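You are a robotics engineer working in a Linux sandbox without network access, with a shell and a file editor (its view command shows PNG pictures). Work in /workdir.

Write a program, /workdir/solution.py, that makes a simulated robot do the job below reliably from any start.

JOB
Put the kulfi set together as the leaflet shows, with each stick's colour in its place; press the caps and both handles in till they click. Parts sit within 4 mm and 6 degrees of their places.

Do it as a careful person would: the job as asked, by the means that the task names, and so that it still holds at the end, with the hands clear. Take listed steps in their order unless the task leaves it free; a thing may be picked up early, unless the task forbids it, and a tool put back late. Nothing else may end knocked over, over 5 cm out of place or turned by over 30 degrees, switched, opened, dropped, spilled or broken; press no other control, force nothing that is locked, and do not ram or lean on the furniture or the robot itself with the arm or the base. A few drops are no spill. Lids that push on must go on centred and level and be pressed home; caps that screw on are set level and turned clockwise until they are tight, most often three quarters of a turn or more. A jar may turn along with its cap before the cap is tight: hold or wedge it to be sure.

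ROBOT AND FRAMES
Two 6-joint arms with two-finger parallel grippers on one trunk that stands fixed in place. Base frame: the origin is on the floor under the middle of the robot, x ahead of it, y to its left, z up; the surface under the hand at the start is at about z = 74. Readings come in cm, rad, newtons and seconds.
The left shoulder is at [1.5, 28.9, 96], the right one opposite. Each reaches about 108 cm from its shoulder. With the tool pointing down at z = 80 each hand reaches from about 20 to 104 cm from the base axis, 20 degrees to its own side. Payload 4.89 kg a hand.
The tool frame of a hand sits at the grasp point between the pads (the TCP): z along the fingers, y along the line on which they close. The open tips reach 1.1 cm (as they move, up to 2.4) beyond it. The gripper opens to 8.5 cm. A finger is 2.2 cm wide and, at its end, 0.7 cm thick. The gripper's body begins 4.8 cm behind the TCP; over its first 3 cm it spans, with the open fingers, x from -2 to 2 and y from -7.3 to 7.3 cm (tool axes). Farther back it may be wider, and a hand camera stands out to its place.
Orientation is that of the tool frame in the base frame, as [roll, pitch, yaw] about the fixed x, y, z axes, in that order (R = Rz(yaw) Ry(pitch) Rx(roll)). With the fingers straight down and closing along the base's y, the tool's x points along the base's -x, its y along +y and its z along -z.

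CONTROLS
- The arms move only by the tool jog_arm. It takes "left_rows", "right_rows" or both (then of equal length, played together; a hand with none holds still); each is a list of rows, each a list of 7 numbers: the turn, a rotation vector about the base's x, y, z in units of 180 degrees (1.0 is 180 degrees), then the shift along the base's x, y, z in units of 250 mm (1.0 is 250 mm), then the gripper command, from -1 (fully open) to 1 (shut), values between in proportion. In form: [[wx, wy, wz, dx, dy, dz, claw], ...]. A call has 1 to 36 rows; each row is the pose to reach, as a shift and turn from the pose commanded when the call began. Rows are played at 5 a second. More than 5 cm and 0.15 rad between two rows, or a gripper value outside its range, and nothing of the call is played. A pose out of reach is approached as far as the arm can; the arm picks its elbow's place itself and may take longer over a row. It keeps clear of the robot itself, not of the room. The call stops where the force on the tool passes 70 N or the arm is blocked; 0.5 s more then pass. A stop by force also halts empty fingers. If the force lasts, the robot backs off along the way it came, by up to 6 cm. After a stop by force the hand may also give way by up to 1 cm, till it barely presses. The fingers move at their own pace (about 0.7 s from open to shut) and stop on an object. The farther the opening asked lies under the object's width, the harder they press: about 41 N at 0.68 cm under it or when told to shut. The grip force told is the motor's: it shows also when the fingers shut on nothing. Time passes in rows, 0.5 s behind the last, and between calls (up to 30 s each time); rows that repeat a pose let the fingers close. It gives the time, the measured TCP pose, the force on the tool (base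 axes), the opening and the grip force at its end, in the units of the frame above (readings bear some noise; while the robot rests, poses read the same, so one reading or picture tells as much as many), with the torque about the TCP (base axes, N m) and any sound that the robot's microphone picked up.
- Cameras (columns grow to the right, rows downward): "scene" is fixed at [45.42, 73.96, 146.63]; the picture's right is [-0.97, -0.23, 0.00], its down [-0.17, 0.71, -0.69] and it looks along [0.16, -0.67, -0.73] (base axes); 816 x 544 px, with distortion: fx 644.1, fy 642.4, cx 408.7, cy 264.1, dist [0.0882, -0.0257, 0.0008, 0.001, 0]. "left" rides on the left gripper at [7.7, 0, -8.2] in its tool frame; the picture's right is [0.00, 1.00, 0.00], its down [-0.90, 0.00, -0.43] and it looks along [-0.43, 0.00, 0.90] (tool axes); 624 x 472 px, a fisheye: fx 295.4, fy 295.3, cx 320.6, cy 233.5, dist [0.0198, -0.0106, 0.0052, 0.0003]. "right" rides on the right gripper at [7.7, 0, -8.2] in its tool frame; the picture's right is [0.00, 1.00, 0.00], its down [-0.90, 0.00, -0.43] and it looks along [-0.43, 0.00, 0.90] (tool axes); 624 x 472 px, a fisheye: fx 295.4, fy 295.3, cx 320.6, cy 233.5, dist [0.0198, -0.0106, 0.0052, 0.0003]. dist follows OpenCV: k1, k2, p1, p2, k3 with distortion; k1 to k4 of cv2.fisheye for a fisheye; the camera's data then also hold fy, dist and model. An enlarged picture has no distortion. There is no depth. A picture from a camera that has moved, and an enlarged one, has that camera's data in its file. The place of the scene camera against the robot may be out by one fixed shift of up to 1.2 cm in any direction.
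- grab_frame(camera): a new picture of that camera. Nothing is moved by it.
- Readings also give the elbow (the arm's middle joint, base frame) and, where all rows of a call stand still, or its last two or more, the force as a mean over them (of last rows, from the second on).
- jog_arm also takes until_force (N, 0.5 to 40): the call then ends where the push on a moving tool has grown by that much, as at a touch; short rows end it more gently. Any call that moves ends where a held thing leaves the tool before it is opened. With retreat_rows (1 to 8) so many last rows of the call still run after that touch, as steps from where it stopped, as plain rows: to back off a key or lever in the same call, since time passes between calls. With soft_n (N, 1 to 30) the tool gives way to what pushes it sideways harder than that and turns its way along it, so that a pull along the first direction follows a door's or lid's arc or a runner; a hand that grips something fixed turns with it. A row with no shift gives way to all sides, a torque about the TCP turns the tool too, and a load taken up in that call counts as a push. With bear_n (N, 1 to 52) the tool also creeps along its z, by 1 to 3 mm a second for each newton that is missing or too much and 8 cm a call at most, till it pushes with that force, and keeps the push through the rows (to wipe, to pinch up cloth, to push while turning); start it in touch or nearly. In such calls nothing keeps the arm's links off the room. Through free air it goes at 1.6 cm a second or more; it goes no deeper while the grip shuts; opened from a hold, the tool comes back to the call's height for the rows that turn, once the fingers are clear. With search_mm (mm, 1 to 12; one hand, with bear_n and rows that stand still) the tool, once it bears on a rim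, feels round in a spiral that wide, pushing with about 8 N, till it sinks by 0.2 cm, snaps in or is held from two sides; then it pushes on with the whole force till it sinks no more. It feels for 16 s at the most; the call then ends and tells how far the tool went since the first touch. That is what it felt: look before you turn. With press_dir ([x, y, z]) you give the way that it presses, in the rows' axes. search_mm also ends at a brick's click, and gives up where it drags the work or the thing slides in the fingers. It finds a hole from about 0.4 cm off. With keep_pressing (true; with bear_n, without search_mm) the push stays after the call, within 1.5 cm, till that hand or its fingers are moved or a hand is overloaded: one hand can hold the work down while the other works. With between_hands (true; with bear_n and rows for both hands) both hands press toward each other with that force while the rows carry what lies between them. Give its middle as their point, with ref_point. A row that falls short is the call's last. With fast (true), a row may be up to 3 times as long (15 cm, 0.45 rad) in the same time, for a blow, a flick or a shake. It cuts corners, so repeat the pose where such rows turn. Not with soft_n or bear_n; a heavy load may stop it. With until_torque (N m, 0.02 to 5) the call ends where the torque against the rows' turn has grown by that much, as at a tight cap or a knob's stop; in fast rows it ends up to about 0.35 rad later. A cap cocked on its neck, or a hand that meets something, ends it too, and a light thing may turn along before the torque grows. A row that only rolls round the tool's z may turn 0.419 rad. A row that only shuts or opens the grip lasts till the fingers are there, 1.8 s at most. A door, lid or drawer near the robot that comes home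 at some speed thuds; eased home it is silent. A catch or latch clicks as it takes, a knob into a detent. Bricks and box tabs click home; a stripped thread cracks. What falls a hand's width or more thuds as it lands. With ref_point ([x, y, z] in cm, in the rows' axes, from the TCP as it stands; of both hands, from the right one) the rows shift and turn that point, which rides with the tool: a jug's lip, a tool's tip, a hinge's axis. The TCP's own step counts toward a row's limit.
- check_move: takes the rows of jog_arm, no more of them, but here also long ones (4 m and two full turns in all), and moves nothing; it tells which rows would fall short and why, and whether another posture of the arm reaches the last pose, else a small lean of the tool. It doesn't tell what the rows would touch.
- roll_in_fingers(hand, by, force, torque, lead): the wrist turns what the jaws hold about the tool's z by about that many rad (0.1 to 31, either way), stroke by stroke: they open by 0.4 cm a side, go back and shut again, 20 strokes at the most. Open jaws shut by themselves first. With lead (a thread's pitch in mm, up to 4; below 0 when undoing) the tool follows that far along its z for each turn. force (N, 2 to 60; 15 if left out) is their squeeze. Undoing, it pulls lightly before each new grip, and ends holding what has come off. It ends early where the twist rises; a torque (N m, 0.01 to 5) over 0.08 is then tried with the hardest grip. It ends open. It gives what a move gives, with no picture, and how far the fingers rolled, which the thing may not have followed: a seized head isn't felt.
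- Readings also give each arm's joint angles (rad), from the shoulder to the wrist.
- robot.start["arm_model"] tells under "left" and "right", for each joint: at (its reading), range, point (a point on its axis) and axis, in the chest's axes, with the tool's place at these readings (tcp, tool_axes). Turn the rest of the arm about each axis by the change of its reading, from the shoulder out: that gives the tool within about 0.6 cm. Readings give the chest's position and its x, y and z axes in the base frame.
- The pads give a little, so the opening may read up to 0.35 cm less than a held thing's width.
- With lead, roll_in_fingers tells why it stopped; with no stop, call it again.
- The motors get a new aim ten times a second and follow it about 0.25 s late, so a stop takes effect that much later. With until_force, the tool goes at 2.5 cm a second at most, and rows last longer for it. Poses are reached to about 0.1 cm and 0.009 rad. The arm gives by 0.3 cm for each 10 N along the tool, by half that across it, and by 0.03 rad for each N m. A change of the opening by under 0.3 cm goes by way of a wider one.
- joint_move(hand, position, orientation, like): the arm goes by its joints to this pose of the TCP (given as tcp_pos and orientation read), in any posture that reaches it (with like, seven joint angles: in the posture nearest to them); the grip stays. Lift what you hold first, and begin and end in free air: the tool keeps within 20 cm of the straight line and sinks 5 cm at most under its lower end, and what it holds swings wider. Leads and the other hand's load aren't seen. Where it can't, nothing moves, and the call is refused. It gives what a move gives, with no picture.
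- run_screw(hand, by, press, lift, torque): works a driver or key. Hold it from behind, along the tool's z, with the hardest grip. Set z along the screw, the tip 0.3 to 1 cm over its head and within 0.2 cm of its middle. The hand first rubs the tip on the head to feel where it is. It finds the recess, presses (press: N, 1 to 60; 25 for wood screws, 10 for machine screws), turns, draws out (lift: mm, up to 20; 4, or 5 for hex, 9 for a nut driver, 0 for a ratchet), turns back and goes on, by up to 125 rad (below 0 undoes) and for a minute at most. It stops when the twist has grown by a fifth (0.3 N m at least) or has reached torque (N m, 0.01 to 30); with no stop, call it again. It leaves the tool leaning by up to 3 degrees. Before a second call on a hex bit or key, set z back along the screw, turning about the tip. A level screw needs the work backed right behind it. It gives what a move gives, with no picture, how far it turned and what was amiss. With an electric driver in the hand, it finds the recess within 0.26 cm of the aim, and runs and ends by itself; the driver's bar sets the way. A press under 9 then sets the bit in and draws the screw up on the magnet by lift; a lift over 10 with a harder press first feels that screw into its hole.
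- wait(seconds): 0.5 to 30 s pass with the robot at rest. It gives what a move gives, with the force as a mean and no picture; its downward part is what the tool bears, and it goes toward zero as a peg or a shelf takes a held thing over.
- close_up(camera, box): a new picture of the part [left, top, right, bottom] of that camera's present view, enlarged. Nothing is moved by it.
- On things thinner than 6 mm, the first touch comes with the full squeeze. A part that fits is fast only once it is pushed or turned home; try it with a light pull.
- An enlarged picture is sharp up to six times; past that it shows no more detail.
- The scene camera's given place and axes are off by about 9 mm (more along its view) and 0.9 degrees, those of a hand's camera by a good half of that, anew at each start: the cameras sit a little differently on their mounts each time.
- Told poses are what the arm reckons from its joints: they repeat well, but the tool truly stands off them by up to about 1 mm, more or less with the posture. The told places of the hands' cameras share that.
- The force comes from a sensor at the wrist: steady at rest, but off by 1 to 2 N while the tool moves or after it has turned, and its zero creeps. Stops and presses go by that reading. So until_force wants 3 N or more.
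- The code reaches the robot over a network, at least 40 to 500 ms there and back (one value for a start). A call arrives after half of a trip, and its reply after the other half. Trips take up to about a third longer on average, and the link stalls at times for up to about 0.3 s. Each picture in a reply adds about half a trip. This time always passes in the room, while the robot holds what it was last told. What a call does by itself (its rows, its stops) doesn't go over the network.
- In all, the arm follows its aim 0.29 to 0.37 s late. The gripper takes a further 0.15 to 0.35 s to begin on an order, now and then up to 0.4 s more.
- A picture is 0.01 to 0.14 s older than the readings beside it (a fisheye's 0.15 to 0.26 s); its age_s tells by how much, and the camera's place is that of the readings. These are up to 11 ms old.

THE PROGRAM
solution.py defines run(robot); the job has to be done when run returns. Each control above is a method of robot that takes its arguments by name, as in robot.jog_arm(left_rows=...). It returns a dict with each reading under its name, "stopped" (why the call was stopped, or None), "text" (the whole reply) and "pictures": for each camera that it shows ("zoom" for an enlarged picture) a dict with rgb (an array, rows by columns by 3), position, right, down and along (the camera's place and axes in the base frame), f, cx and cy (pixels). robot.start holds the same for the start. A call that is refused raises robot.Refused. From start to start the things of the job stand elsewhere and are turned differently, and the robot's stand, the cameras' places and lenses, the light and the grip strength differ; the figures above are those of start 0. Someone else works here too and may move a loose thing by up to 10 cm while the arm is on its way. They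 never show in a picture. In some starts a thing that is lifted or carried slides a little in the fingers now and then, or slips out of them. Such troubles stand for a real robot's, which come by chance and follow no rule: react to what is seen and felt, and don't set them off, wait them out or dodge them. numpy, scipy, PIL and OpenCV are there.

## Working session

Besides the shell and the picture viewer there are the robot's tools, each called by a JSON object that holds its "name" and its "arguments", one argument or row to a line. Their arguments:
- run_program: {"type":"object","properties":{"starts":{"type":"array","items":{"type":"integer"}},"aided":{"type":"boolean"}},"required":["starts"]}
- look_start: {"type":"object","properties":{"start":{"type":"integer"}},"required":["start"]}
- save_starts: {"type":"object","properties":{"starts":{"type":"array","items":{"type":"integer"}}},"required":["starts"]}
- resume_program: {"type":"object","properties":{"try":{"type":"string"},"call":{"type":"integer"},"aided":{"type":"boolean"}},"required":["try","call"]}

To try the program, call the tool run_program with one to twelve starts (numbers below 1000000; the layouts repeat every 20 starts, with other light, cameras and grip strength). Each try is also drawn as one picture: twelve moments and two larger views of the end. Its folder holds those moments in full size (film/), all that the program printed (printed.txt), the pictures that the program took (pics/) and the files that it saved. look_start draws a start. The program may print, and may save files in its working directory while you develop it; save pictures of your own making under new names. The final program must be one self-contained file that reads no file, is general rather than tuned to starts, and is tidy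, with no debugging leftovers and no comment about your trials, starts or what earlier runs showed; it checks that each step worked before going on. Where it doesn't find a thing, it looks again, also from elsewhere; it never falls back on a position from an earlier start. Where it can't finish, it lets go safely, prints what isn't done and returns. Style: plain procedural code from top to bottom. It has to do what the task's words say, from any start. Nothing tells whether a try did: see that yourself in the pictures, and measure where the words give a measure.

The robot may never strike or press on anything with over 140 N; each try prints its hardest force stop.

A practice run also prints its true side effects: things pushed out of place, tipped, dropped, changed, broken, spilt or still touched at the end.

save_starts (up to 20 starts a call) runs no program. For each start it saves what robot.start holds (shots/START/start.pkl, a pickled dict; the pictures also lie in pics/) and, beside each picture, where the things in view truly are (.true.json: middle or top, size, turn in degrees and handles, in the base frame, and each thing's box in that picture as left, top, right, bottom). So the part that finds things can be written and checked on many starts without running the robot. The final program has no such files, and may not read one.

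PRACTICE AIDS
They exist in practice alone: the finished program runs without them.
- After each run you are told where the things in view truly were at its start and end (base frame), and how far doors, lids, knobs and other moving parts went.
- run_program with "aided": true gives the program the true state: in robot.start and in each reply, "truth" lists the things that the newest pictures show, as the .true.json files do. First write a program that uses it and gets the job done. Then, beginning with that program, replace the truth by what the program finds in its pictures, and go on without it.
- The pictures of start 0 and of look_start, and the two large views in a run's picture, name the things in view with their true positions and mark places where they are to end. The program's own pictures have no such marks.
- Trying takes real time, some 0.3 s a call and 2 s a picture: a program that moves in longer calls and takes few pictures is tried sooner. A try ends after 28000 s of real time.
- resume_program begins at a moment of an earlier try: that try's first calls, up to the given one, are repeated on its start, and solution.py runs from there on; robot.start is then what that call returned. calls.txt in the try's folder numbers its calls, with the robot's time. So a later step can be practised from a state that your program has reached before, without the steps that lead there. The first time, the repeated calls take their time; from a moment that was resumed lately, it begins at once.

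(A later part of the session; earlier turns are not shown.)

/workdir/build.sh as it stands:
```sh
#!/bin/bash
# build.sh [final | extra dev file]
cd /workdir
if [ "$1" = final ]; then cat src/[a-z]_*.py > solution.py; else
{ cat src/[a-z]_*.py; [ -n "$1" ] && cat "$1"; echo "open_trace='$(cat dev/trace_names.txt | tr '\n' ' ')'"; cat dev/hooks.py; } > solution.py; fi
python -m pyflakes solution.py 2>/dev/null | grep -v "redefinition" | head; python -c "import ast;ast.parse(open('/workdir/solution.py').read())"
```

```bash
cd /workdir && ./build.sh final && wc -l solution.py && python -c "import ast,sys; ast.parse(open('solution.py').read()); print('ok')" && grep -n "open(\|trace\|imwrite\|truth" solution.py | head; python dev/lint.py 2>&1 | tail -5
```

```text
2006 solution.py
ok
unused globals ['WIRE_RADIUS']
lines 2006 longest 135
```

{"name": "run_program", "arguments": {
  "starts": [200,201,202,203,204,205,206,207,208,209,210,211]
}}

```text
start 200: the program ran to its end; ended at 855 s after 484 calls; force stops 0; side effects: none; picture: runs/034_start200/film.png
truly, at the start (base frame, cm): kulfi stand middle [59.1, 2.9, 76.8], turned -88.0 degrees; kulfi mould middle [51.2, 42.9, 79.0], turned -87.0 degrees; kulfi stick middle [54.6, -21.1, 79.7], turned -90.0 degrees; kulfi mould middle [51.8, 33.9, 79.0], turned -87.0 degrees; kulfi stick middle [48.1, -15.4, 79.7], turned -90.0 degrees; kulfi mould middle [52.3, 24.9, 79.0], turned -87.0 degrees; kulfi stick middle [48.2, -26.5, 79.7], turned -90.0 degrees; kulfi mould middle [61.2, 43.5, 79.0], turned -87.0 degrees; kulfi stick middle [54.7, -15.4, 79.7], turned -90.0 degrees; kulfi mould middle [61.8, 34.5, 79.0], turned -87.0 degrees; kulfi stick middle [48.2, -21.0, 79.7], turned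 -90.0 degrees; kulfi mould middle [62.3, 25.5, 79.0], turned -87.0 degrees; kulfi stick middle [54.6, -26.6, 79.7], turned -90.0 degrees; mould cap middle [82.1, -35.1, 75.0], turned -26.0 degrees; mould cap middle [63.1, -27.0, 75.4], turned -90.0 degrees; mould cap middle [62.7, -38.6, 75.4], turned 14.0 degrees
truly, at the end (base frame, cm): kulfi stand middle [59.0, 2.9, 76.8], turned -88.0 degrees; kulfi mould middle [55.1, 9.3, 79.4], turned -141.0 degrees; kulfi stick middle [55.2, 2.9, 83.5], turned -71.0 degrees; kulfi mould middle [55.3, 2.8, 79.4], turned -151.0 degrees; kulfi stick middle [62.8, 3.1, 83.5], turned -84.0 degrees; kulfi mould middle [55.4, -3.5, 79.4], turned -157.0 degrees; kulfi stick middle [63.0, -3.2, 83.5], turned -113.0 degrees; kulfi mould middle [62.6, 9.5, 79.4], turned -154.0 degrees; kulfi stick middle [55.1, 9.3, 83.5], turned -72.0 degrees; kulfi mould middle [63.0, -3.3, 79.4], turned -145.0 degrees; kulfi stick middle [62.6, 9.5, 83.5], turned -75.0 degrees; kulfi mould middle [62.8, 3.1, 79.4], turned -151.0 degrees; kulfi stick middle [55.4, -3.5, 83.5], turned -84.0 degrees; mould cap middle [62.6, 9.5, 84.2], turned 11.0 degrees; mould cap middle [62.8, 3.1, 84.2], turned -103.0 degrees; mould cap middle [63.0, -3.3, 84.2], turned 134.0 degrees
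The kulfi set is put together.

start 201: the program ran to its end; ended at 843 s after 459 calls; force stops 0; side effects: none; picture: runs/034_start201/film.png
truly, at the start (base frame, cm): kulfi stand middle [79.7, 3.3, 76.8], turned 101.0 degrees; kulfi mould middle [62.4, 44.8, 79.0], turned -95.0 degrees; kulfi stick middle [64.6, -21.1, 79.7], turned -90.0 degrees; kulfi mould middle [61.7, 35.9, 79.0], turned -95.0 degrees; kulfi stick middle [58.1, -15.4, 79.7], turned -90.0 degrees; kulfi mould middle [61.0, 26.9, 79.0], turned -95.0 degrees; kulfi stick middle [58.2, -26.5, 79.7], turned -90.0 degrees; kulfi mould middle [72.4, 44.0, 79.0], turned -95.0 degrees; kulfi stick middle [64.7, -15.4, 79.7], turned -90.0 degrees; kulfi mould middle [71.7, 35.0, 79.0], turned -95.0 degrees; kulfi stick middle [58.2, -21.0, 79.7], turned -90.0 degrees; kulfi mould middle [70.9, 26.1, 79.0], turned -95.0 degrees; kulfi stick middle [64.6, -26.6, 79.7], turned -90.0 degrees; mould cap middle [60.7, 8.7, 75.0], turned -97.0 degrees; mould cap middle [71.4, -32.8, 75.4], turned -40.0 degrees; mould cap middle [92.5, -33.8, 75.0], turned -145.0 degrees
truly, at the end (base frame, cm): kulfi stand middle [79.7, 3.3, 76.8], turned 101.0 degrees; kulfi mould middle [82.2, 10.3, 79.4], turned -138.0 degrees; kulfi stick middle [83.5, 4.1, 83.5], turned -72.0 degrees; kulfi mould middle [77.2, -3.6, 79.4], turned -124.0 degrees; kulfi stick middle [82.3, 10.3, 83.5], turned -68.0 degrees; kulfi mould middle [84.7, -2.2, 79.4], turned -143.0 degrees; kulfi stick middle [74.7, 9.0, 83.5], turned -33.0 degrees; kulfi mould middle [74.7, 8.9, 79.4], turned -136.0 degrees; kulfi stick middle [84.7, -2.2, 83.5], turned -88.0 degrees; kulfi mould middle [75.9, 2.7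, 79.4], turned -127.0 degrees; kulfi stick middle [77.3, -3.6, 83.5], turned -84.0 degrees; kulfi mould middle [83.5, 4.1, 79.4], turned -137.0 degrees; kulfi stick middle [75.9, 2.7, 83.5], turned -95.0 degrees; mould cap middle [84.7, -2.2, 84.2], turned -84.0 degrees; mould cap middle [74.7, 8.9, 84.2], turned 138.0 degrees; mould cap middle [82.2, 10.3, 84.2], turned -109.0 degrees
The kulfi set is put together.

start 202: the program ran to its end; ended at 812 s after 457 calls; force stops 0; side effects: none; picture: runs/034_start202/film.png
truly, at the start (base frame, cm): kulfi stand middle [65.1, 6.4, 76.8], turned 175.0 degrees; kulfi mould middle [51.3, 46.0, 79.0], turned -96.0 degrees; kulfi stick middle [54.6, -21.1, 79.7], turned -90.0 degrees; kulfi mould middle [50.4, 37.1, 79.0], turned -96.0 degrees; kulfi stick middle [48.1, -15.4, 79.7], turned -90.0 degrees; kulfi mould middle [49.5, 28.1, 79.0], turned -96.0 degrees; kulfi stick middle [48.2, -26.5, 79.7], turned -90.0 degrees; kulfi mould middle [61.3, 45.1, 79.0], turned -96.0 degrees; kulfi stick middle [54.6, -15.4, 79.7], turned -90.0 degrees; kulfi mould middle [60.4, 36.1, 79.0], turned -96.0 degrees; kulfi stick middle [48.2, -21.0, 79.7], turned -90.0 degrees; kulfi mould middle [59.5, 27.1, 79.0], turned -96.0 degrees; kulfi stick middle [54.6, -26.6, 79.7], turned -90.0 degrees; mould cap middle [72.5, -7.0, 75.0], turned -70.0 degrees; mould cap middle [43.3, -5.4, 75.0], turned 38.0 degrees; mould cap middle [61.1, -33.9, 75.4], turned 71.0 degrees
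truly, at the end (base frame, cm): kulfi stand middle [65.0, 6.4, 76.8], turned 175.0 degrees; kulfi mould middle [65.4, 10.2, 79.4], turned -126.0 degrees; kulfi stick middle [65.5, 10.3, 83.5], turned -72.0 degrees; kulfi mould middle [71.8, 9.7, 79.4], turned -143.0 degrees; kulfi stick middle [59.1, 10.9, 83.5], turned -78.0 degrees; kulfi mould middle [71.2, 2.1, 79.4], turned -160.0 degrees; kulfi stick middle [58.5, 3.2, 83.5], turned -106.0 degrees; kulfi mould middle [59.0, 10.8, 79.4], turned -133.0 degrees; kulfi stick middle [71.9, 9.7, 83.5], turned -81.0 degrees; kulfi mould middle [64.8, 2.6, 79.4], turned -151.0 degrees; kulfi stick middle [71.2, 2.1, 83.5], turned -82.0 degrees; kulfi mould middle [58.4, 3.2, 79.4], turned -153.0 degrees; kulfi stick middle [64.9, 2.7, 83.5], turned -85.0 degrees; mould cap middle [59.0, 10.8, 84.2], turned -84.0 degrees; mould cap middle [71.8, 9.7, 84.2], turned 31.0 degrees; mould cap middle [58.4, 3.2, 84.2], turned -33.0 degrees
The kulfi set is put together.

start 203: the program ran to its end; ended at 1438 s after 691 calls; force stops 0; side effects: none; picture: runs/034_start203/film.png
truly, at the start (base frame, cm): kulfi stand middle [60.3, 2.6, 76.8], turned 180.0 degrees; kulfi mould middle [46.8, 36.1, 79.0], turned -90.0 degrees; kulfi stick middle [49.6, -26.1, 79.7], turned -90.0 degrees; kulfi mould middle [46.8, 27.1, 79.0], turned -90.0 degrees; kulfi stick middle [43.1, -20.4, 79.7], turned -90.0 degrees; kulfi mould middle [46.7, 18.1, 79.0], turned -90.0 degrees; kulfi stick middle [43.2, -31.5, 79.7], turned -90.0 degrees; kulfi mould middle [56.8, 36.0, 79.0], turned -90.0 degrees; kulfi stick middle [49.6, -20.4, 79.7], turned -90.0 degrees; kulfi mould middle [56.8, 27.0, 79.0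], turned -90.0 degrees; kulfi stick middle [43.2, -26.0, 79.7], turned -90.0 degrees; kulfi mould middle [56.7, 18.0, 79.0], turned -90.0 degrees; kulfi stick middle [49.6, -31.6, 79.7], turned -90.0 degrees; mould cap middle [55.1, -28.7, 75.4], turned -8.0 degrees; mould cap middle [55.3, -40.3, 75.4], turned 109.0 degrees; mould cap middle [82.8, -27.6, 75.0], turned -132.0 degrees
truly, at the end (base frame, cm): kulfi stand middle [60.3, 2.7, 76.8], turned 180.0 degrees; kulfi mould middle [60.4, 6.5, 79.4], turned -152.0 degrees; kulfi stick middle [66.8, -1.2, 83.5], turned -77.0 degrees; kulfi mould middle [60.3, -1.1, 79.4], turned -160.0 degrees; kulfi stick middle [60.3, -1.1, 83.5], turned -84.0 degrees; kulfi mould middle [53.9, 6.6, 79.4], turned -165.0 degrees; kulfi stick middle [53.9, -1.0, 83.5], turned -20.0 degrees; kulfi mould middle [66.8, -1.1, 79.4], turned -154.0 degrees; kulfi stick middle [66.7, 6.5, 83.5], turned -88.0 degrees; kulfi mould middle [53.9, -1.0, 79.4], turned -63.0 degrees; kulfi stick middle [60.3, 6.5, 83.5], turned -72.0 degrees; kulfi mould middle [66.8, 6.5, 79.4], turned -166.0 degrees; kulfi stick middle [53.9, 6.6, 83.5], turned -80.0 degrees; mould cap middle [53.9, 6.6, 84.2], turned -112.0 degrees; mould cap middle [53.9, -1.0, 84.2], turned 6.0 degrees; mould cap middle [66.8, 6.5, 84.2], turned -103.0 degrees
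The kulfi set is put together.

start 204: the program ran to its end; ended at 791 s after 453 calls; force stops 0; side effects: none; picture: runs/034_start204/film.png
truly, at the start (base frame, cm): kulfi stand middle [49.1, -1.0, 76.8], turned -150.0 degrees; kulfi mould middle [47.0, 37.9, 79.0], turned -86.0 degrees; kulfi stick middle [49.6, -25.9, 79.7], turned -90.0 degrees; kulfi mould middle [47.7, 28.9, 79.0], turned -86.0 degrees; kulfi stick middle [43.1, -20.6, 79.7], turned -90.0 degrees; kulfi mould middle [48.3, 20.0, 79.0], turned -86.0 degrees; kulfi stick middle [43.0, -31.5, 79.7], turned -90.0 degrees; kulfi mould middle [57.0, 38.6, 79.0], turned -86.0 degrees; kulfi stick middle [49.6, -20.6, 79.7], turned -90.0 degrees; kulfi mould middle [57.6, 29.7, 79.0], turned -86.0 degrees; kulfi stick middle [43.0, -26.0, 79.7], turned -90.0 degrees; kulfi mould middle [58.3, 20.7, 79.0], turned -86.0 degrees; kulfi stick middle [49.6, -31.4, 79.7], turned -90.0 degrees; mould cap middle [67.3, -22.6, 75.4], turned -49.0 degrees; mould cap middle [68.5, -5.7, 75.0], turned -134.0 degrees; mould cap middle [51.9, -54.5, 75.0], turned 124.0 degrees
truly, at the end (base frame, cm): kulfi stand middle [49.1, -1.0, 76.8], turned -150.0 degrees; kulfi mould middle [51.0, -4.2, 79.4], turned -154.0 degrees; kulfi stick middle [47.3, 2.4, 83.5], turned -63.0 degrees; kulfi mould middle [56.5, -0.9, 79.4], turned -161.0 degrees; kulfi stick middle [51.1, -4.1, 83.5], turned -80.0 degrees; kulfi mould middle [41.7, -0.8, 79.4], turned -162.0 degrees; kulfi stick middle [45.6, -7.3, 83.5], turned -109.0 degrees; kulfi mould middle [52.7, 5.6, 79.4], turned -144.0 degrees; kulfi stick middle [52.7, 5.6, 83.5], turned -71.0 degrees; kulfi mould middle [47.2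, 2.4, 79.4], turned -147.0 degrees; kulfi stick middle [56.6, -0.9, 83.5], turned -74.0 degrees; kulfi mould middle [45.5, -7.4, 79.4], turned -164.0 degrees; kulfi stick middle [41.7, -0.8, 83.5], turned -70.0 degrees; mould cap middle [45.5, -7.4, 84.2], turned -11.0 degrees; mould cap middle [52.7, 5.6, 84.2], turned -119.0 degrees; mould cap middle [41.7, -0.8, 84.2], turned -165.0 degrees
The kulfi set is put together.

start 205: the program ran to its end; ended at 886 s after 467 calls; force stops 0; side effects: none; picture: runs/034_start205/film.png
truly, at the start (base frame, cm): kulfi stand middle [67.5, 2.0, 76.8], turned -2.0 degrees; kulfi mould middle [50.3, 42.4, 79.0], turned -85.0 degrees; kulfi stick middle [54.6, -21.1, 79.7], turned -90.0 degrees; kulfi mould middle [51.2, 33.4, 79.0], turned -85.0 degrees; kulfi stick middle [48.1, -15.4, 79.7], turned -90.0 degrees; kulfi mould middle [52.0, 24.5, 79.0], turned -85.0 degrees; kulfi stick middle [48.2, -26.5, 79.7], turned -90.0 degrees; kulfi mould middle [60.3, 43.3, 79.0], turned -85.0 degrees; kulfi stick middle [54.6, -15.4, 79.7], turned -90.0 degrees; kulfi mould middle [61.1, 34.4, 79.0], turned -85.0 degrees; kulfi stick middle [48.2, -21.0, 79.7], turned -90.0 degrees; kulfi mould middle [62.0, 25.4, 79.0], turned -85.0 degrees; kulfi stick middle [54.6, -26.6, 79.7], turned -90.0 degrees; mould cap middle [83.8, -24.7, 75.0], turned -96.0 degrees; mould cap middle [53.4, -49.6, 75.0], turned 157.0 degrees; mould cap middle [69.4, -19.0, 75.4], turned -144.0 degrees
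truly, at the end (base frame, cm): kulfi stand middle [67.5, 2.1, 76.8], turned -2.0 degrees; kulfi mould middle [61.3, 6.1, 79.4], turned -145.0 degrees; kulfi stick middle [67.4, -1.7, 83.5], turned -80.0 degrees; kulfi mould middle [61.0, -1.5, 79.4], turned -159.0 degrees; kulfi stick middle [73.8, -1.9, 83.5], turned -92.0 degrees; kulfi mould middle [67.5, -1.7, 79.4], turned -172.0 degrees; kulfi stick middle [60.9, -1.5, 83.5], turned -110.0 degrees; kulfi mould middle [73.9, -1.9, 79.4], turned -154.0 degrees; kulfi stick middle [74.1, 5.8, 83.5], turned -84.0 degrees; kulfi mould middle [74.1, 5.8, 79.4], turned -159.0 degrees; kulfi stick middle [61.3, 6.1, 83.5], turned -75.0 degrees; kulfi mould middle [67.6, 5.9, 79.4], turned -159.0 degrees; kulfi stick middle [67.6, 6.0, 83.5], turned -85.0 degrees; mould cap middle [67.6, 5.9, 84.2], turned -70.0 degrees; mould cap middle [61.0, -1.5, 84.2], turned -126.0 degrees; mould cap middle [73.9, -1.9, 84.2], turned -133.0 degrees
The kulfi set is put together.

start 206: the program ran to its end; ended at 917 s after 457 calls; force stops 0; side effects: none; picture: runs/034_start206/film.png
truly, at the start (base frame, cm): kulfi stand middle [71.6, 7.6, 76.8], turned 175.0 degrees; kulfi mould middle [56.0, 44.2, 79.0], turned -95.0 degrees; kulfi stick middle [59.6, -21.1, 79.7], turned -90.0 degrees; kulfi mould middle [55.2, 35.2, 79.0], turned -95.0 degrees; kulfi stick middle [53.1, -15.4, 79.7], turned -90.0 degrees; kulfi mould middle [54.4, 26.3, 79.0], turned -95.0 degrees; kulfi stick middle [53.2, -26.5, 79.7], turned -90.0 degrees; kulfi mould middle [66.0, 43.3, 79.0], turned -95.0 degrees; kulfi stick middle [59.6, -15.4, 79.7], turned -90.0 degrees; kulfi mould middle [65.2, 34.3,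 79.0], turned -95.0 degrees; kulfi stick middle [53.2, -21.0, 79.7], turned -90.0 degrees; kulfi mould middle [64.4, 25.4, 79.0], turned -95.0 degrees; kulfi stick middle [59.6, -26.6, 79.7], turned -90.0 degrees; mould cap middle [86.9, -40.7, 75.0], turned -35.0 degrees; mould cap middle [67.7, -24.0, 75.4], turned -170.0 degrees; mould cap middle [70.0, -32.7, 75.4], turned 143.0 degrees
truly, at the end (base frame, cm): kulfi stand middle [71.6, 7.7, 76.8], turned 175.0 degrees; kulfi mould middle [71.4, 3.9, 79.4], turned -131.0 degrees; kulfi stick middle [72.1, 11.5, 83.5], turned -72.0 degrees; kulfi mould middle [77.8, 3.3, 79.4], turned -151.0 degrees; kulfi stick middle [65.6, 12.1, 83.5], turned -77.0 degrees; kulfi mould middle [65.6, 12.1, 79.4], turned -159.0 degrees; kulfi stick middle [65.0, 4.5, 83.5], turned -107.0 degrees; kulfi mould middle [78.4, 11.0, 79.4], turned -130.0 degrees; kulfi stick middle [78.4, 11.0, 83.5], turned -80.0 degrees; kulfi mould middle [72.1, 11.5, 79.4], turned -143.0 degrees; kulfi stick middle [77.8, 3.4, 83.5], turned -92.0 degrees; kulfi mould middle [64.9, 4.5, 79.4], turned -153.0 degrees; kulfi stick middle [71.4, 4.0, 83.5], turned -86.0 degrees; mould cap middle [78.4, 11.0, 84.2], turned 1.0 degrees; mould cap middle [71.4, 3.9, 84.2], turned -91.0 degrees; mould cap middle [65.6, 12.1, 84.2], turned -153.0 degrees
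The kulfi set is put together.

start 207: the program ran to its end; ended at 977 s after 457 calls; force stops 0; side effects: none; picture: runs/034_start207/film.png
truly, at the start (base frame, cm): kulfi stand middle [65.1, -7.5, 76.8], turned -90.0 degrees; kulfi mould middle [56.9, 34.1, 79.0], turned -96.0 degrees; kulfi stick middle [59.6, -31.1, 79.7], turned -90.0 degrees; kulfi mould middle [55.9, 25.2, 79.0], turned -96.0 degrees; kulfi stick middle [53.1, -25.4, 79.7], turned -90.0 degrees; kulfi mould middle [54.9, 16.2, 79.0], turned -96.0 degrees; kulfi stick middle [53.2, -36.5, 79.7], turned -90.0 degrees; kulfi mould middle [66.8, 33.0, 79.0], turned -96.0 degrees; kulfi stick middle [59.7, -25.4, 79.7], turned -90.0 degrees; kulfi mould middle [65.8, 24.1, 79.0], turned -96.0 degrees; kulfi stick middle [53.2, -31.0, 79.7], turned -90.0 degrees; kulfi mould middle [64.8, 15.1, 79.0], turned -96.0 degrees; kulfi stick middle [59.6, -36.6, 79.7], turned -90.0 degrees; mould cap middle [52.5, -3.0, 75.0], turned 98.0 degrees; mould cap middle [66.4, -25.4, 75.4], turned -17.0 degrees; mould cap middle [71.9, -56.8, 75.0], turned -126.0 degrees
truly, at the end (base frame, cm): kulfi stand middle [65.1, -7.5, 76.8], turned -90.0 degrees; kulfi mould middle [61.4, -1.0, 79.4], turned -146.0 degrees; kulfi stick middle [61.3, -7.4, 83.5], turned -70.0 degrees; kulfi mould middle [69.0, -13.9, 79.4], turned -147.0 degrees; kulfi stick middle [68.9, -7.5, 83.5], turned -80.0 degrees; kulfi mould middle [61.4, -13.9, 79.4], turned -158.0 degrees; kulfi stick middle [61.4, -1.1, 83.5], turned -22.0 degrees; kulfi mould middle [69.0, -7.4, 79.4], turned -139.0 degrees; kulfi stick middle [69.0, -13.9, 83.5], turned -83.0 degrees; kulfi mould middle [68.9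, -1.0, 79.4], turned -160.0 degrees; kulfi stick middle [68.9, -1.1, 83.5], turned -70.0 degrees; kulfi mould middle [61.3, -7.4, 79.4], turned -151.0 degrees; kulfi stick middle [61.4, -13.9, 83.5], turned -98.0 degrees; mould cap middle [69.0, -13.9, 84.2], turned 104.0 degrees; mould cap middle [61.3, -13.9, 84.2], turned -49.0 degrees; mould cap middle [61.3, -7.4, 84.2], turned -22.0 degrees
The kulfi set is put together.

start 208: the program ran to its end; ended at 880 s after 498 calls; force stops 0; side effects: none; picture: runs/034_start208/film.png
truly, at the start (base frame, cm): kulfi stand middle [64.6, 2.3, 76.8], turned -14.0 degrees; kulfi mould middle [53.5, 40.1, 79.0], turned -77.0 degrees; kulfi stick middle [59.6, -21.1, 79.7], turned -90.0 degrees; kulfi mould middle [55.5, 31.3, 79.0], turned -77.0 degrees; kulfi stick middle [53.1, -15.4, 79.7], turned -90.0 degrees; kulfi mould middle [57.4, 22.6, 79.0], turned -77.0 degrees; kulfi stick middle [53.2, -26.5, 79.7], turned -90.0 degrees; kulfi mould middle [63.3, 42.3, 79.0], turned -77.0 degrees; kulfi stick middle [59.6, -15.4, 79.7], turned -90.0 degrees; kulfi mould middle [65.2, 33.5, 79.0], turned -77.0 degrees; kulfi stick middle [53.2, -21.0, 79.7], turned -90.0 degrees; kulfi mould middle [67.2, 24.7, 79.0], turned -77.0 degrees; kulfi stick middle [59.6, -26.6, 79.7], turned -90.0 degrees; mould cap middle [74.6, -20.5, 75.4], turned -47.0 degrees; mould cap middle [68.1, -50.1, 75.0], turned -155.0 degrees; mould cap middle [65.6, -27.3, 75.4], turned 75.0 degrees
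truly, at the end (base frame, cm): kulfi stand middle [64.5, 2.2, 76.8], turned -14.0 degrees; kulfi mould middle [65.5, 6.0, 79.4], turned -171.0 degrees; kulfi stick middle [59.3, 7.7, 83.5], turned -68.0 degrees; kulfi mould middle [69.8, -3.0, 79.4], turned -173.0 degrees; kulfi stick middle [65.5, 6.0, 83.5], turned -80.0 degrees; kulfi mould middle [57.4, 0.2, 79.4], turned 179.0 degrees; kulfi stick middle [57.3, 0.3, 83.5], turned -113.0 degrees; kulfi mould middle [63.6, -1.4, 79.4], turned -153.0 degrees; kulfi stick middle [71.7, 4.5, 83.5], turned -81.0 degrees; kulfi mould middle [59.3, 7.6, 79.4], turned -164.0 degrees; kulfi stick middle [63.5, -1.4, 83.5], turned -80.0 degrees; kulfi mould middle [71.7, 4.4, 79.4], turned -173.0 degrees; kulfi stick middle [69.9, -2.9, 83.5], turned -90.0 degrees; mould cap middle [71.7, 4.4, 84.2], turned -29.0 degrees; mould cap middle [57.4, 0.2, 84.2], turned -41.0 degrees; mould cap middle [59.3, 7.6, 84.2], turned -37.0 degrees
The kulfi set is put together.

start 209: the program ran to its end; ended at 877 s after 467 calls; force stops 0; side effects: none; picture: runs/034_start209/film.png
truly, at the start (base frame, cm): kulfi stand middle [74.5, 6.7, 76.8], turned -179.0 degrees; kulfi mould middle [60.3, 45.4, 79.0], turned -89.0 degrees; kulfi stick middle [64.6, -21.1, 79.7], turned -90.0 degrees; kulfi mould middle [60.4, 36.4, 79.0], turned -89.0 degrees; kulfi stick middle [58.1, -15.4, 79.7], turned -90.0 degrees; kulfi mould middle [60.6, 27.4, 79.0], turned -89.0 degrees; kulfi stick middle [58.2, -26.5, 79.7], turned -90.0 degrees; kulfi mould middle [70.3, 45.6, 79.0], turned -89.0 degrees; kulfi stick middle [64.6, -15.4, 79.7], turned -90.0 degrees; kulfi mould middle [70.4, 36.6, 79.0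], turned -89.0 degrees; kulfi stick middle [58.2, -21.0, 79.7], turned -90.0 degrees; kulfi mould middle [70.6, 27.6, 79.0], turned -89.0 degrees; kulfi stick middle [64.6, -26.6, 79.7], turned -90.0 degrees; mould cap middle [55.2, -2.8, 75.0], turned 10.0 degrees; mould cap middle [94.1, -31.2, 75.0], turned -138.0 degrees; mould cap middle [78.2, -49.8, 75.0], turned -89.0 degrees
truly, at the end (base frame, cm): kulfi stand middle [74.6, 6.6, 76.8], turned -179.0 degrees; kulfi mould middle [74.5, 10.5, 79.4], turned -139.0 degrees; kulfi stick middle [81.2, 3.1, 83.5], turned -78.0 degrees; kulfi mould middle [74.7, 2.9, 79.4], turned -154.0 degrees; kulfi stick middle [74.8, 3.0, 83.5], turned -84.0 degrees; kulfi mould middle [81.1, 3.1, 79.4], turned -164.0 degrees; kulfi stick middle [68.3, 2.7, 83.5], turned -16.0 degrees; kulfi mould middle [81.0, 10.6, 79.4], turned -142.0 degrees; kulfi stick middle [81.0, 10.6, 83.5], turned -93.0 degrees; kulfi mould middle [68.3, 2.8, 79.4], turned -151.0 degrees; kulfi stick middle [74.5, 10.5, 83.5], turned -75.0 degrees; kulfi mould middle [68.2, 10.3, 79.4], turned -154.0 degrees; kulfi stick middle [68.2, 10.3, 83.5], turned -87.0 degrees; mould cap middle [81.1, 3.1, 84.2], turned 4.0 degrees; mould cap middle [81.0, 10.6, 84.2], turned -109.0 degrees; mould cap middle [68.3, 2.8, 84.2], turned 8.0 degrees
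The kulfi set is put together.

start 210: the program ran to its end; ended at 877 s after 461 calls; force stops 0; side effects: none; picture: runs/034_start210/film.png
truly, at the start (base frame, cm): kulfi stand middle [71.6, 2.8, 76.8], turned -89.0 degrees; kulfi mould middle [63.2, 43.5, 79.0], turned -94.0 degrees; kulfi stick middle [64.6, -21.1, 79.7], turned -90.0 degrees; kulfi mould middle [62.6, 34.5, 79.0], turned -94.0 degrees; kulfi stick middle [58.1, -15.4, 79.7], turned -90.0 degrees; kulfi mould middle [62.0, 25.5, 79.0], turned -94.0 degrees; kulfi stick middle [58.2, -26.5, 79.7], turned -90.0 degrees; kulfi mould middle [73.2, 42.7, 79.0], turned -94.0 degrees; kulfi stick middle [64.6, -15.4, 79.7], turned -90.0 degrees; kulfi mould middle [72.6, 33.8, 79.0], turned -94.0 degrees; kulfi stick middle [58.2, -21.0, 79.7], turned -90.0 degrees; kulfi mould middle [71.9, 24.8, 79.0], turned -94.0 degrees; kulfi stick middle [64.6, -26.6, 79.7], turned -90.0 degrees; mould cap middle [80.1, -25.3, 75.4], turned -159.0 degrees; mould cap middle [70.7, -31.7, 75.4], turned 19.0 degrees; mould cap middle [55.4, -47.2, 75.0], turned 60.0 degrees
truly, at the end (base frame, cm): kulfi stand middle [71.6, 2.8, 76.8], turned -89.0 degrees; kulfi mould middle [75.4, 9.3, 79.4], turned -136.0 degrees; kulfi stick middle [67.8, 2.7, 83.5], turned -68.0 degrees; kulfi mould middle [67.9, -3.6, 79.4], turned -137.0 degrees; kulfi stick middle [75.5, 2.9, 83.5], turned -85.0 degrees; kulfi mould middle [75.6, -3.5, 79.4], turned -142.0 degrees; kulfi stick middle [75.6, -3.6, 83.5], turned -33.0 degrees; kulfi mould middle [75.4, 2.9, 79.4], turned -127.0 degrees; kulfi stick middle [67.6, 9.1, 83.5], turned -87.0 degrees; kulfi mould middle [67.6, 9.2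, 79.4], turned -151.0 degrees; kulfi stick middle [75.4, 9.2, 83.5], turned -57.0 degrees; kulfi mould middle [67.9, 2.8, 79.4], turned -148.0 degrees; kulfi stick middle [67.9, -3.6, 83.5], turned -95.0 degrees; mould cap middle [75.4, 9.3, 84.2], turned -135.0 degrees; mould cap middle [67.6, 9.2, 84.2], turned -92.0 degrees; mould cap middle [75.6, -3.5, 84.2], turned 146.0 degrees
The kulfi set is put together.

start 211: the program ran to its end; ended at 974 s after 455 calls; force stops 0; side effects: none; picture: runs/034_start211/film.png
truly, at the start (base frame, cm): kulfi stand middle [57.5, -1.8, 76.8], turned 81.0 degrees; kulfi mould middle [52.1, 39.7, 79.0], turned -93.0 degrees; kulfi stick middle [54.6, -26.1, 79.7], turned -90.0 degrees; kulfi mould middle [51.6, 30.7, 79.0], turned -93.0 degrees; kulfi stick middle [48.1, -20.4, 79.7], turned -90.0 degrees; kulfi mould middle [51.0, 21.7, 79.0], turned -93.0 degrees; kulfi stick middle [48.2, -31.5, 79.7], turned -90.0 degrees; kulfi mould middle [62.1, 39.1, 79.0], turned -93.0 degrees; kulfi stick middle [54.7, -20.4, 79.7], turned -90.0 degrees; kulfi mould middle [61.5, 30.1, 79.0], turned -93.0 degrees; kulfi stick middle [48.2, -26.0, 79.7], turned -90.0 degrees; kulfi mould middle [61.0, 21.1, 79.0], turned -93.0 degrees; kulfi stick middle [54.6, -31.6, 79.7], turned -90.0 degrees; mould cap middle [43.4, -7.4, 75.0], turned -105.0 degrees; mould cap middle [60.7, -56.2, 75.0], turned 36.0 degrees; mould cap middle [60.6, -32.7, 75.4], turned -144.0 degrees
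truly, at the end (base frame, cm): kulfi stand middle [57.5, -1.8, 76.8], turned 81.0 degrees; kulfi mould middle [61.3, -2.4, 79.4], turned -144.0 degrees; kulfi stick middle [61.3, -2.4, 83.5], turned -72.0 degrees; kulfi mould middle [60.2, -8.7, 79.4], turned -161.0 degrees; kulfi stick middle [62.3, 3.9, 83.5], turned -79.0 degrees; kulfi mould middle [53.7, -1.1, 79.4], turned -159.0 degrees; kulfi stick middle [60.2, -8.7, 83.5], turned -28.0 degrees; kulfi mould middle [62.3, 3.9, 79.4], turned -141.0 degrees; kulfi stick middle [54.8, 5.2, 83.5], turned -70.0 degrees; kulfi mould middle [54.8, 5.2, 79.4], turned -145.0 degrees; kulfi stick middle [52.7, -7.4, 83.5], turned -73.0 degrees; kulfi mould middle [52.7, -7.4, 79.4], turned -161.0 degrees; kulfi stick middle [53.7, -1.1, 83.5], turned -83.0 degrees; mould cap middle [61.3, -2.4, 84.2], turned -112.0 degrees; mould cap middle [52.7, -7.4, 84.2], turned 153.0 degrees; mould cap middle [53.7, -1.1, 84.2], turned 106.0 degrees
The kulfi set is put together.
```

```bash
cd /workdir; for s in 200 201 202 203 204 205 206 207 208 209 210 211; do d=runs/034_start$s; echo "$s joint_moves=$(grep -c joint_move $d/calls.txt) pics=$(ls $d/pics/*.png | wc -l) printed=$(wc -l < $d/printed.txt)"; done; ls runs/034_start203; ls runs/034_start203/film; head -5 runs/034_start203/calls.txt | cut -c1-200; ls runs/034_start200/pics | tail -8
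```

```text
200 joint_moves=2 pics=125 printed=1
201 joint_moves=0 pics=118 printed=1
202 joint_moves=0 pics=121 printed=1
203 joint_moves=2 pics=229 printed=1
204 joint_moves=0 pics=118 printed=1
205 joint_moves=0 pics=123 printed=1
206 joint_moves=0 pics=121 printed=1
207 joint_moves=0 pics=118 printed=1
208 joint_moves=2 pics=132 printed=1
209 joint_moves=0 pics=123 printed=1
210 joint_moves=0 pics=120 printed=1
211 joint_moves=0 pics=118 printed=1
calls.txt
film
film.png
pics
printed.txt
solution.py
00_0s.png
01_45s.png
02_95s.png
03_150s.png
04_220s.png
05_342s.png
06_472s.png
07_746s.png
08_881s.png
09_1031s.png
10_1275s.png
11_1438s.png
1 2.0 s jog_arm
2 2.3 s close_up
3 6.0 s jog_arm
4 6.3 s close_up
5 10.3 s jog_arm
518_zoom.json
518_zoom.png
520_zoom.json
520_zoom.png
529_zoom.json
529_zoom.png
536_zoom.json
536_zoom.png
```

```bash
cd /workdir; cat dev/mont.py; files=""; for s in 200 201 202 203 204 205 206 207 208 209 210 211; do d=runs/034_start$s; f=$(ls $d/pics/*_zoom.png | sort -V | tail -1); files="$files $f"; done; echo $files; python - <<'E'
from PIL import Image
import glob
print(Image.open(sorted(glob.glob('/workdir/runs/034_start200/pics/*_zoom.png'))[-1]).size, Image.open('/workdir/runs/034_start200/film/'+sorted(__import__('os').listdir('/workdir/runs/034_start200/film'))[-1]).size, Image.open('/workdir/runs/034_start200/film.png').size)
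E
python dev/mont.py v/a.jpg 4 0.45 $files
```

```text
import sys
from PIL import Image, ImageDraw
def mont(files, out, cols, scale=1.0, labels=None):
    ims=[Image.open(f).convert('RGB') if isinstance(f,str) else Image.fromarray(f) for f in files]
    w=int(max(i.width for i in ims)*scale); h=int(max(i.height for i in ims)*scale)
    rows=(len(ims)+cols-1)//cols
    M=Image.new('RGB',(w*cols,h*rows))
    for k,i in enumerate(ims):
        i=i.resize((int(i.width*scale),int(i.height*scale)),Image.LANCZOS)
        l = labels[k] if labels else (files[k][-24:] if isinstance(files[k],str) else str(k))
        d=ImageDraw.Draw(i); d.rectangle([0,0,6*len(l)+4,12],fill=(0,0,0)); d.text((2,0),l,fill=(255,255,0))
        M.paste(i,((k%cols)*w,(k//cols)*h))
    M.save(out,quality=85)
if __name__=='__main__':
    mont(sys.argv[4:],sys.argv[1],int(sys.argv[2]),float(sys.argv[3]))
runs/034_start200/pics/536_zoom.png runs/034_start201/pics/511_zoom.png runs/034_start202/pics/508_zoom.png runs/034_start203/pics/750_zoom.png runs/034_start204/pics/503_zoom.png runs/034_start205/pics/520_zoom.png runs/034_start206/pics/511_zoom.png runs/034_start207/pics/510_zoom.png runs/034_start208/pics/551_zoom.png runs/034_start209/pics/519_zoom.png runs/034_start210/pics/513_zoom.png runs/034_start211/pics/508_zoom.png
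(624, 624) (640, 400) (1280, 1000)
```

View /workdir/v/a.jpg

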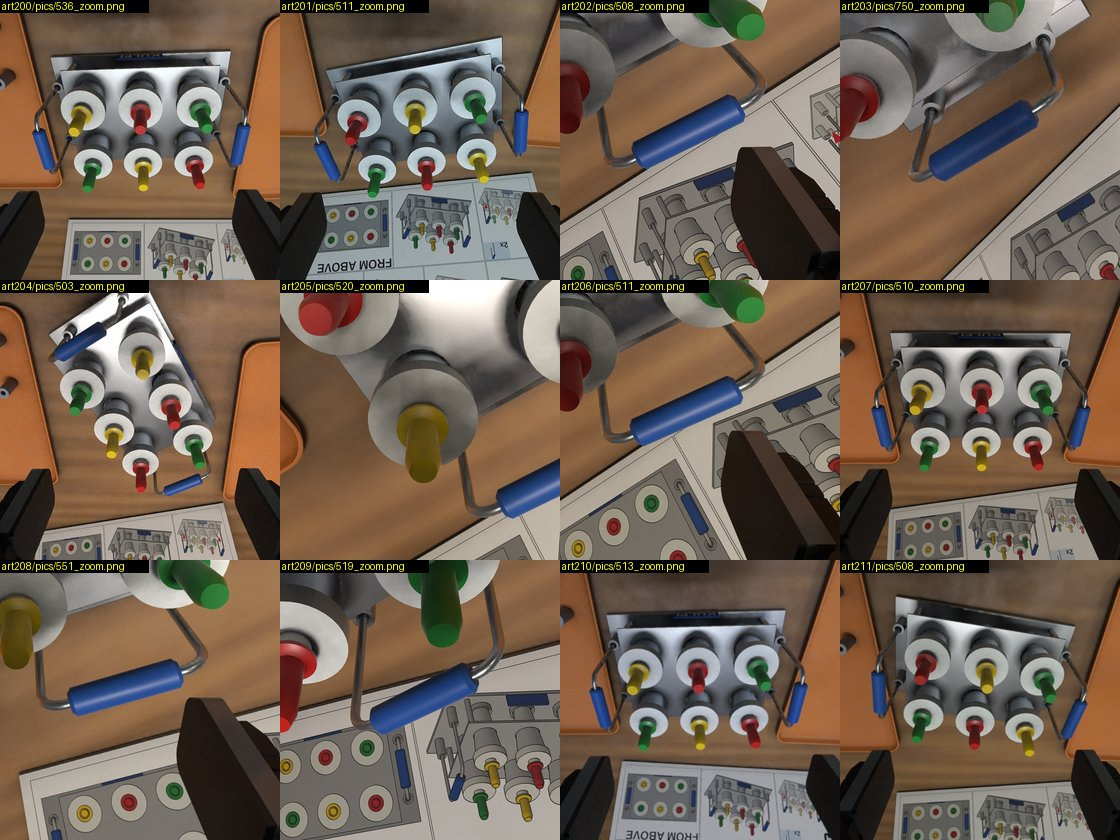

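```bash
cd /workdir; python - <<'E'
from PIL import Image
im=Image.open('runs/034_start203/film.png').convert('RGB'); im.save('v/b.jpg',quality=85)
E
grep -n "joint_move" runs/034_start20[038]/calls.txt; awk '{print $4}' runs/034_start203/calls.txt | sort | uniq -c
```

```text
runs/034_start200/calls.txt:207:207 374.8 s joint_move
runs/034_start200/calls.txt:208:208 377.5 s joint_move
runs/034_start203/calls.txt:58:58 105.6 s joint_move
runs/034_start203/calls.txt:59:59 107.5 s joint_move
runs/034_start208/calls.txt:154:154 271.1 s joint_move
runs/034_start208/calls.txt:155:155 272.7 s joint_move
    189 close_up
     37 grab_frame
    463 jog_arm
      2 joint_move
```

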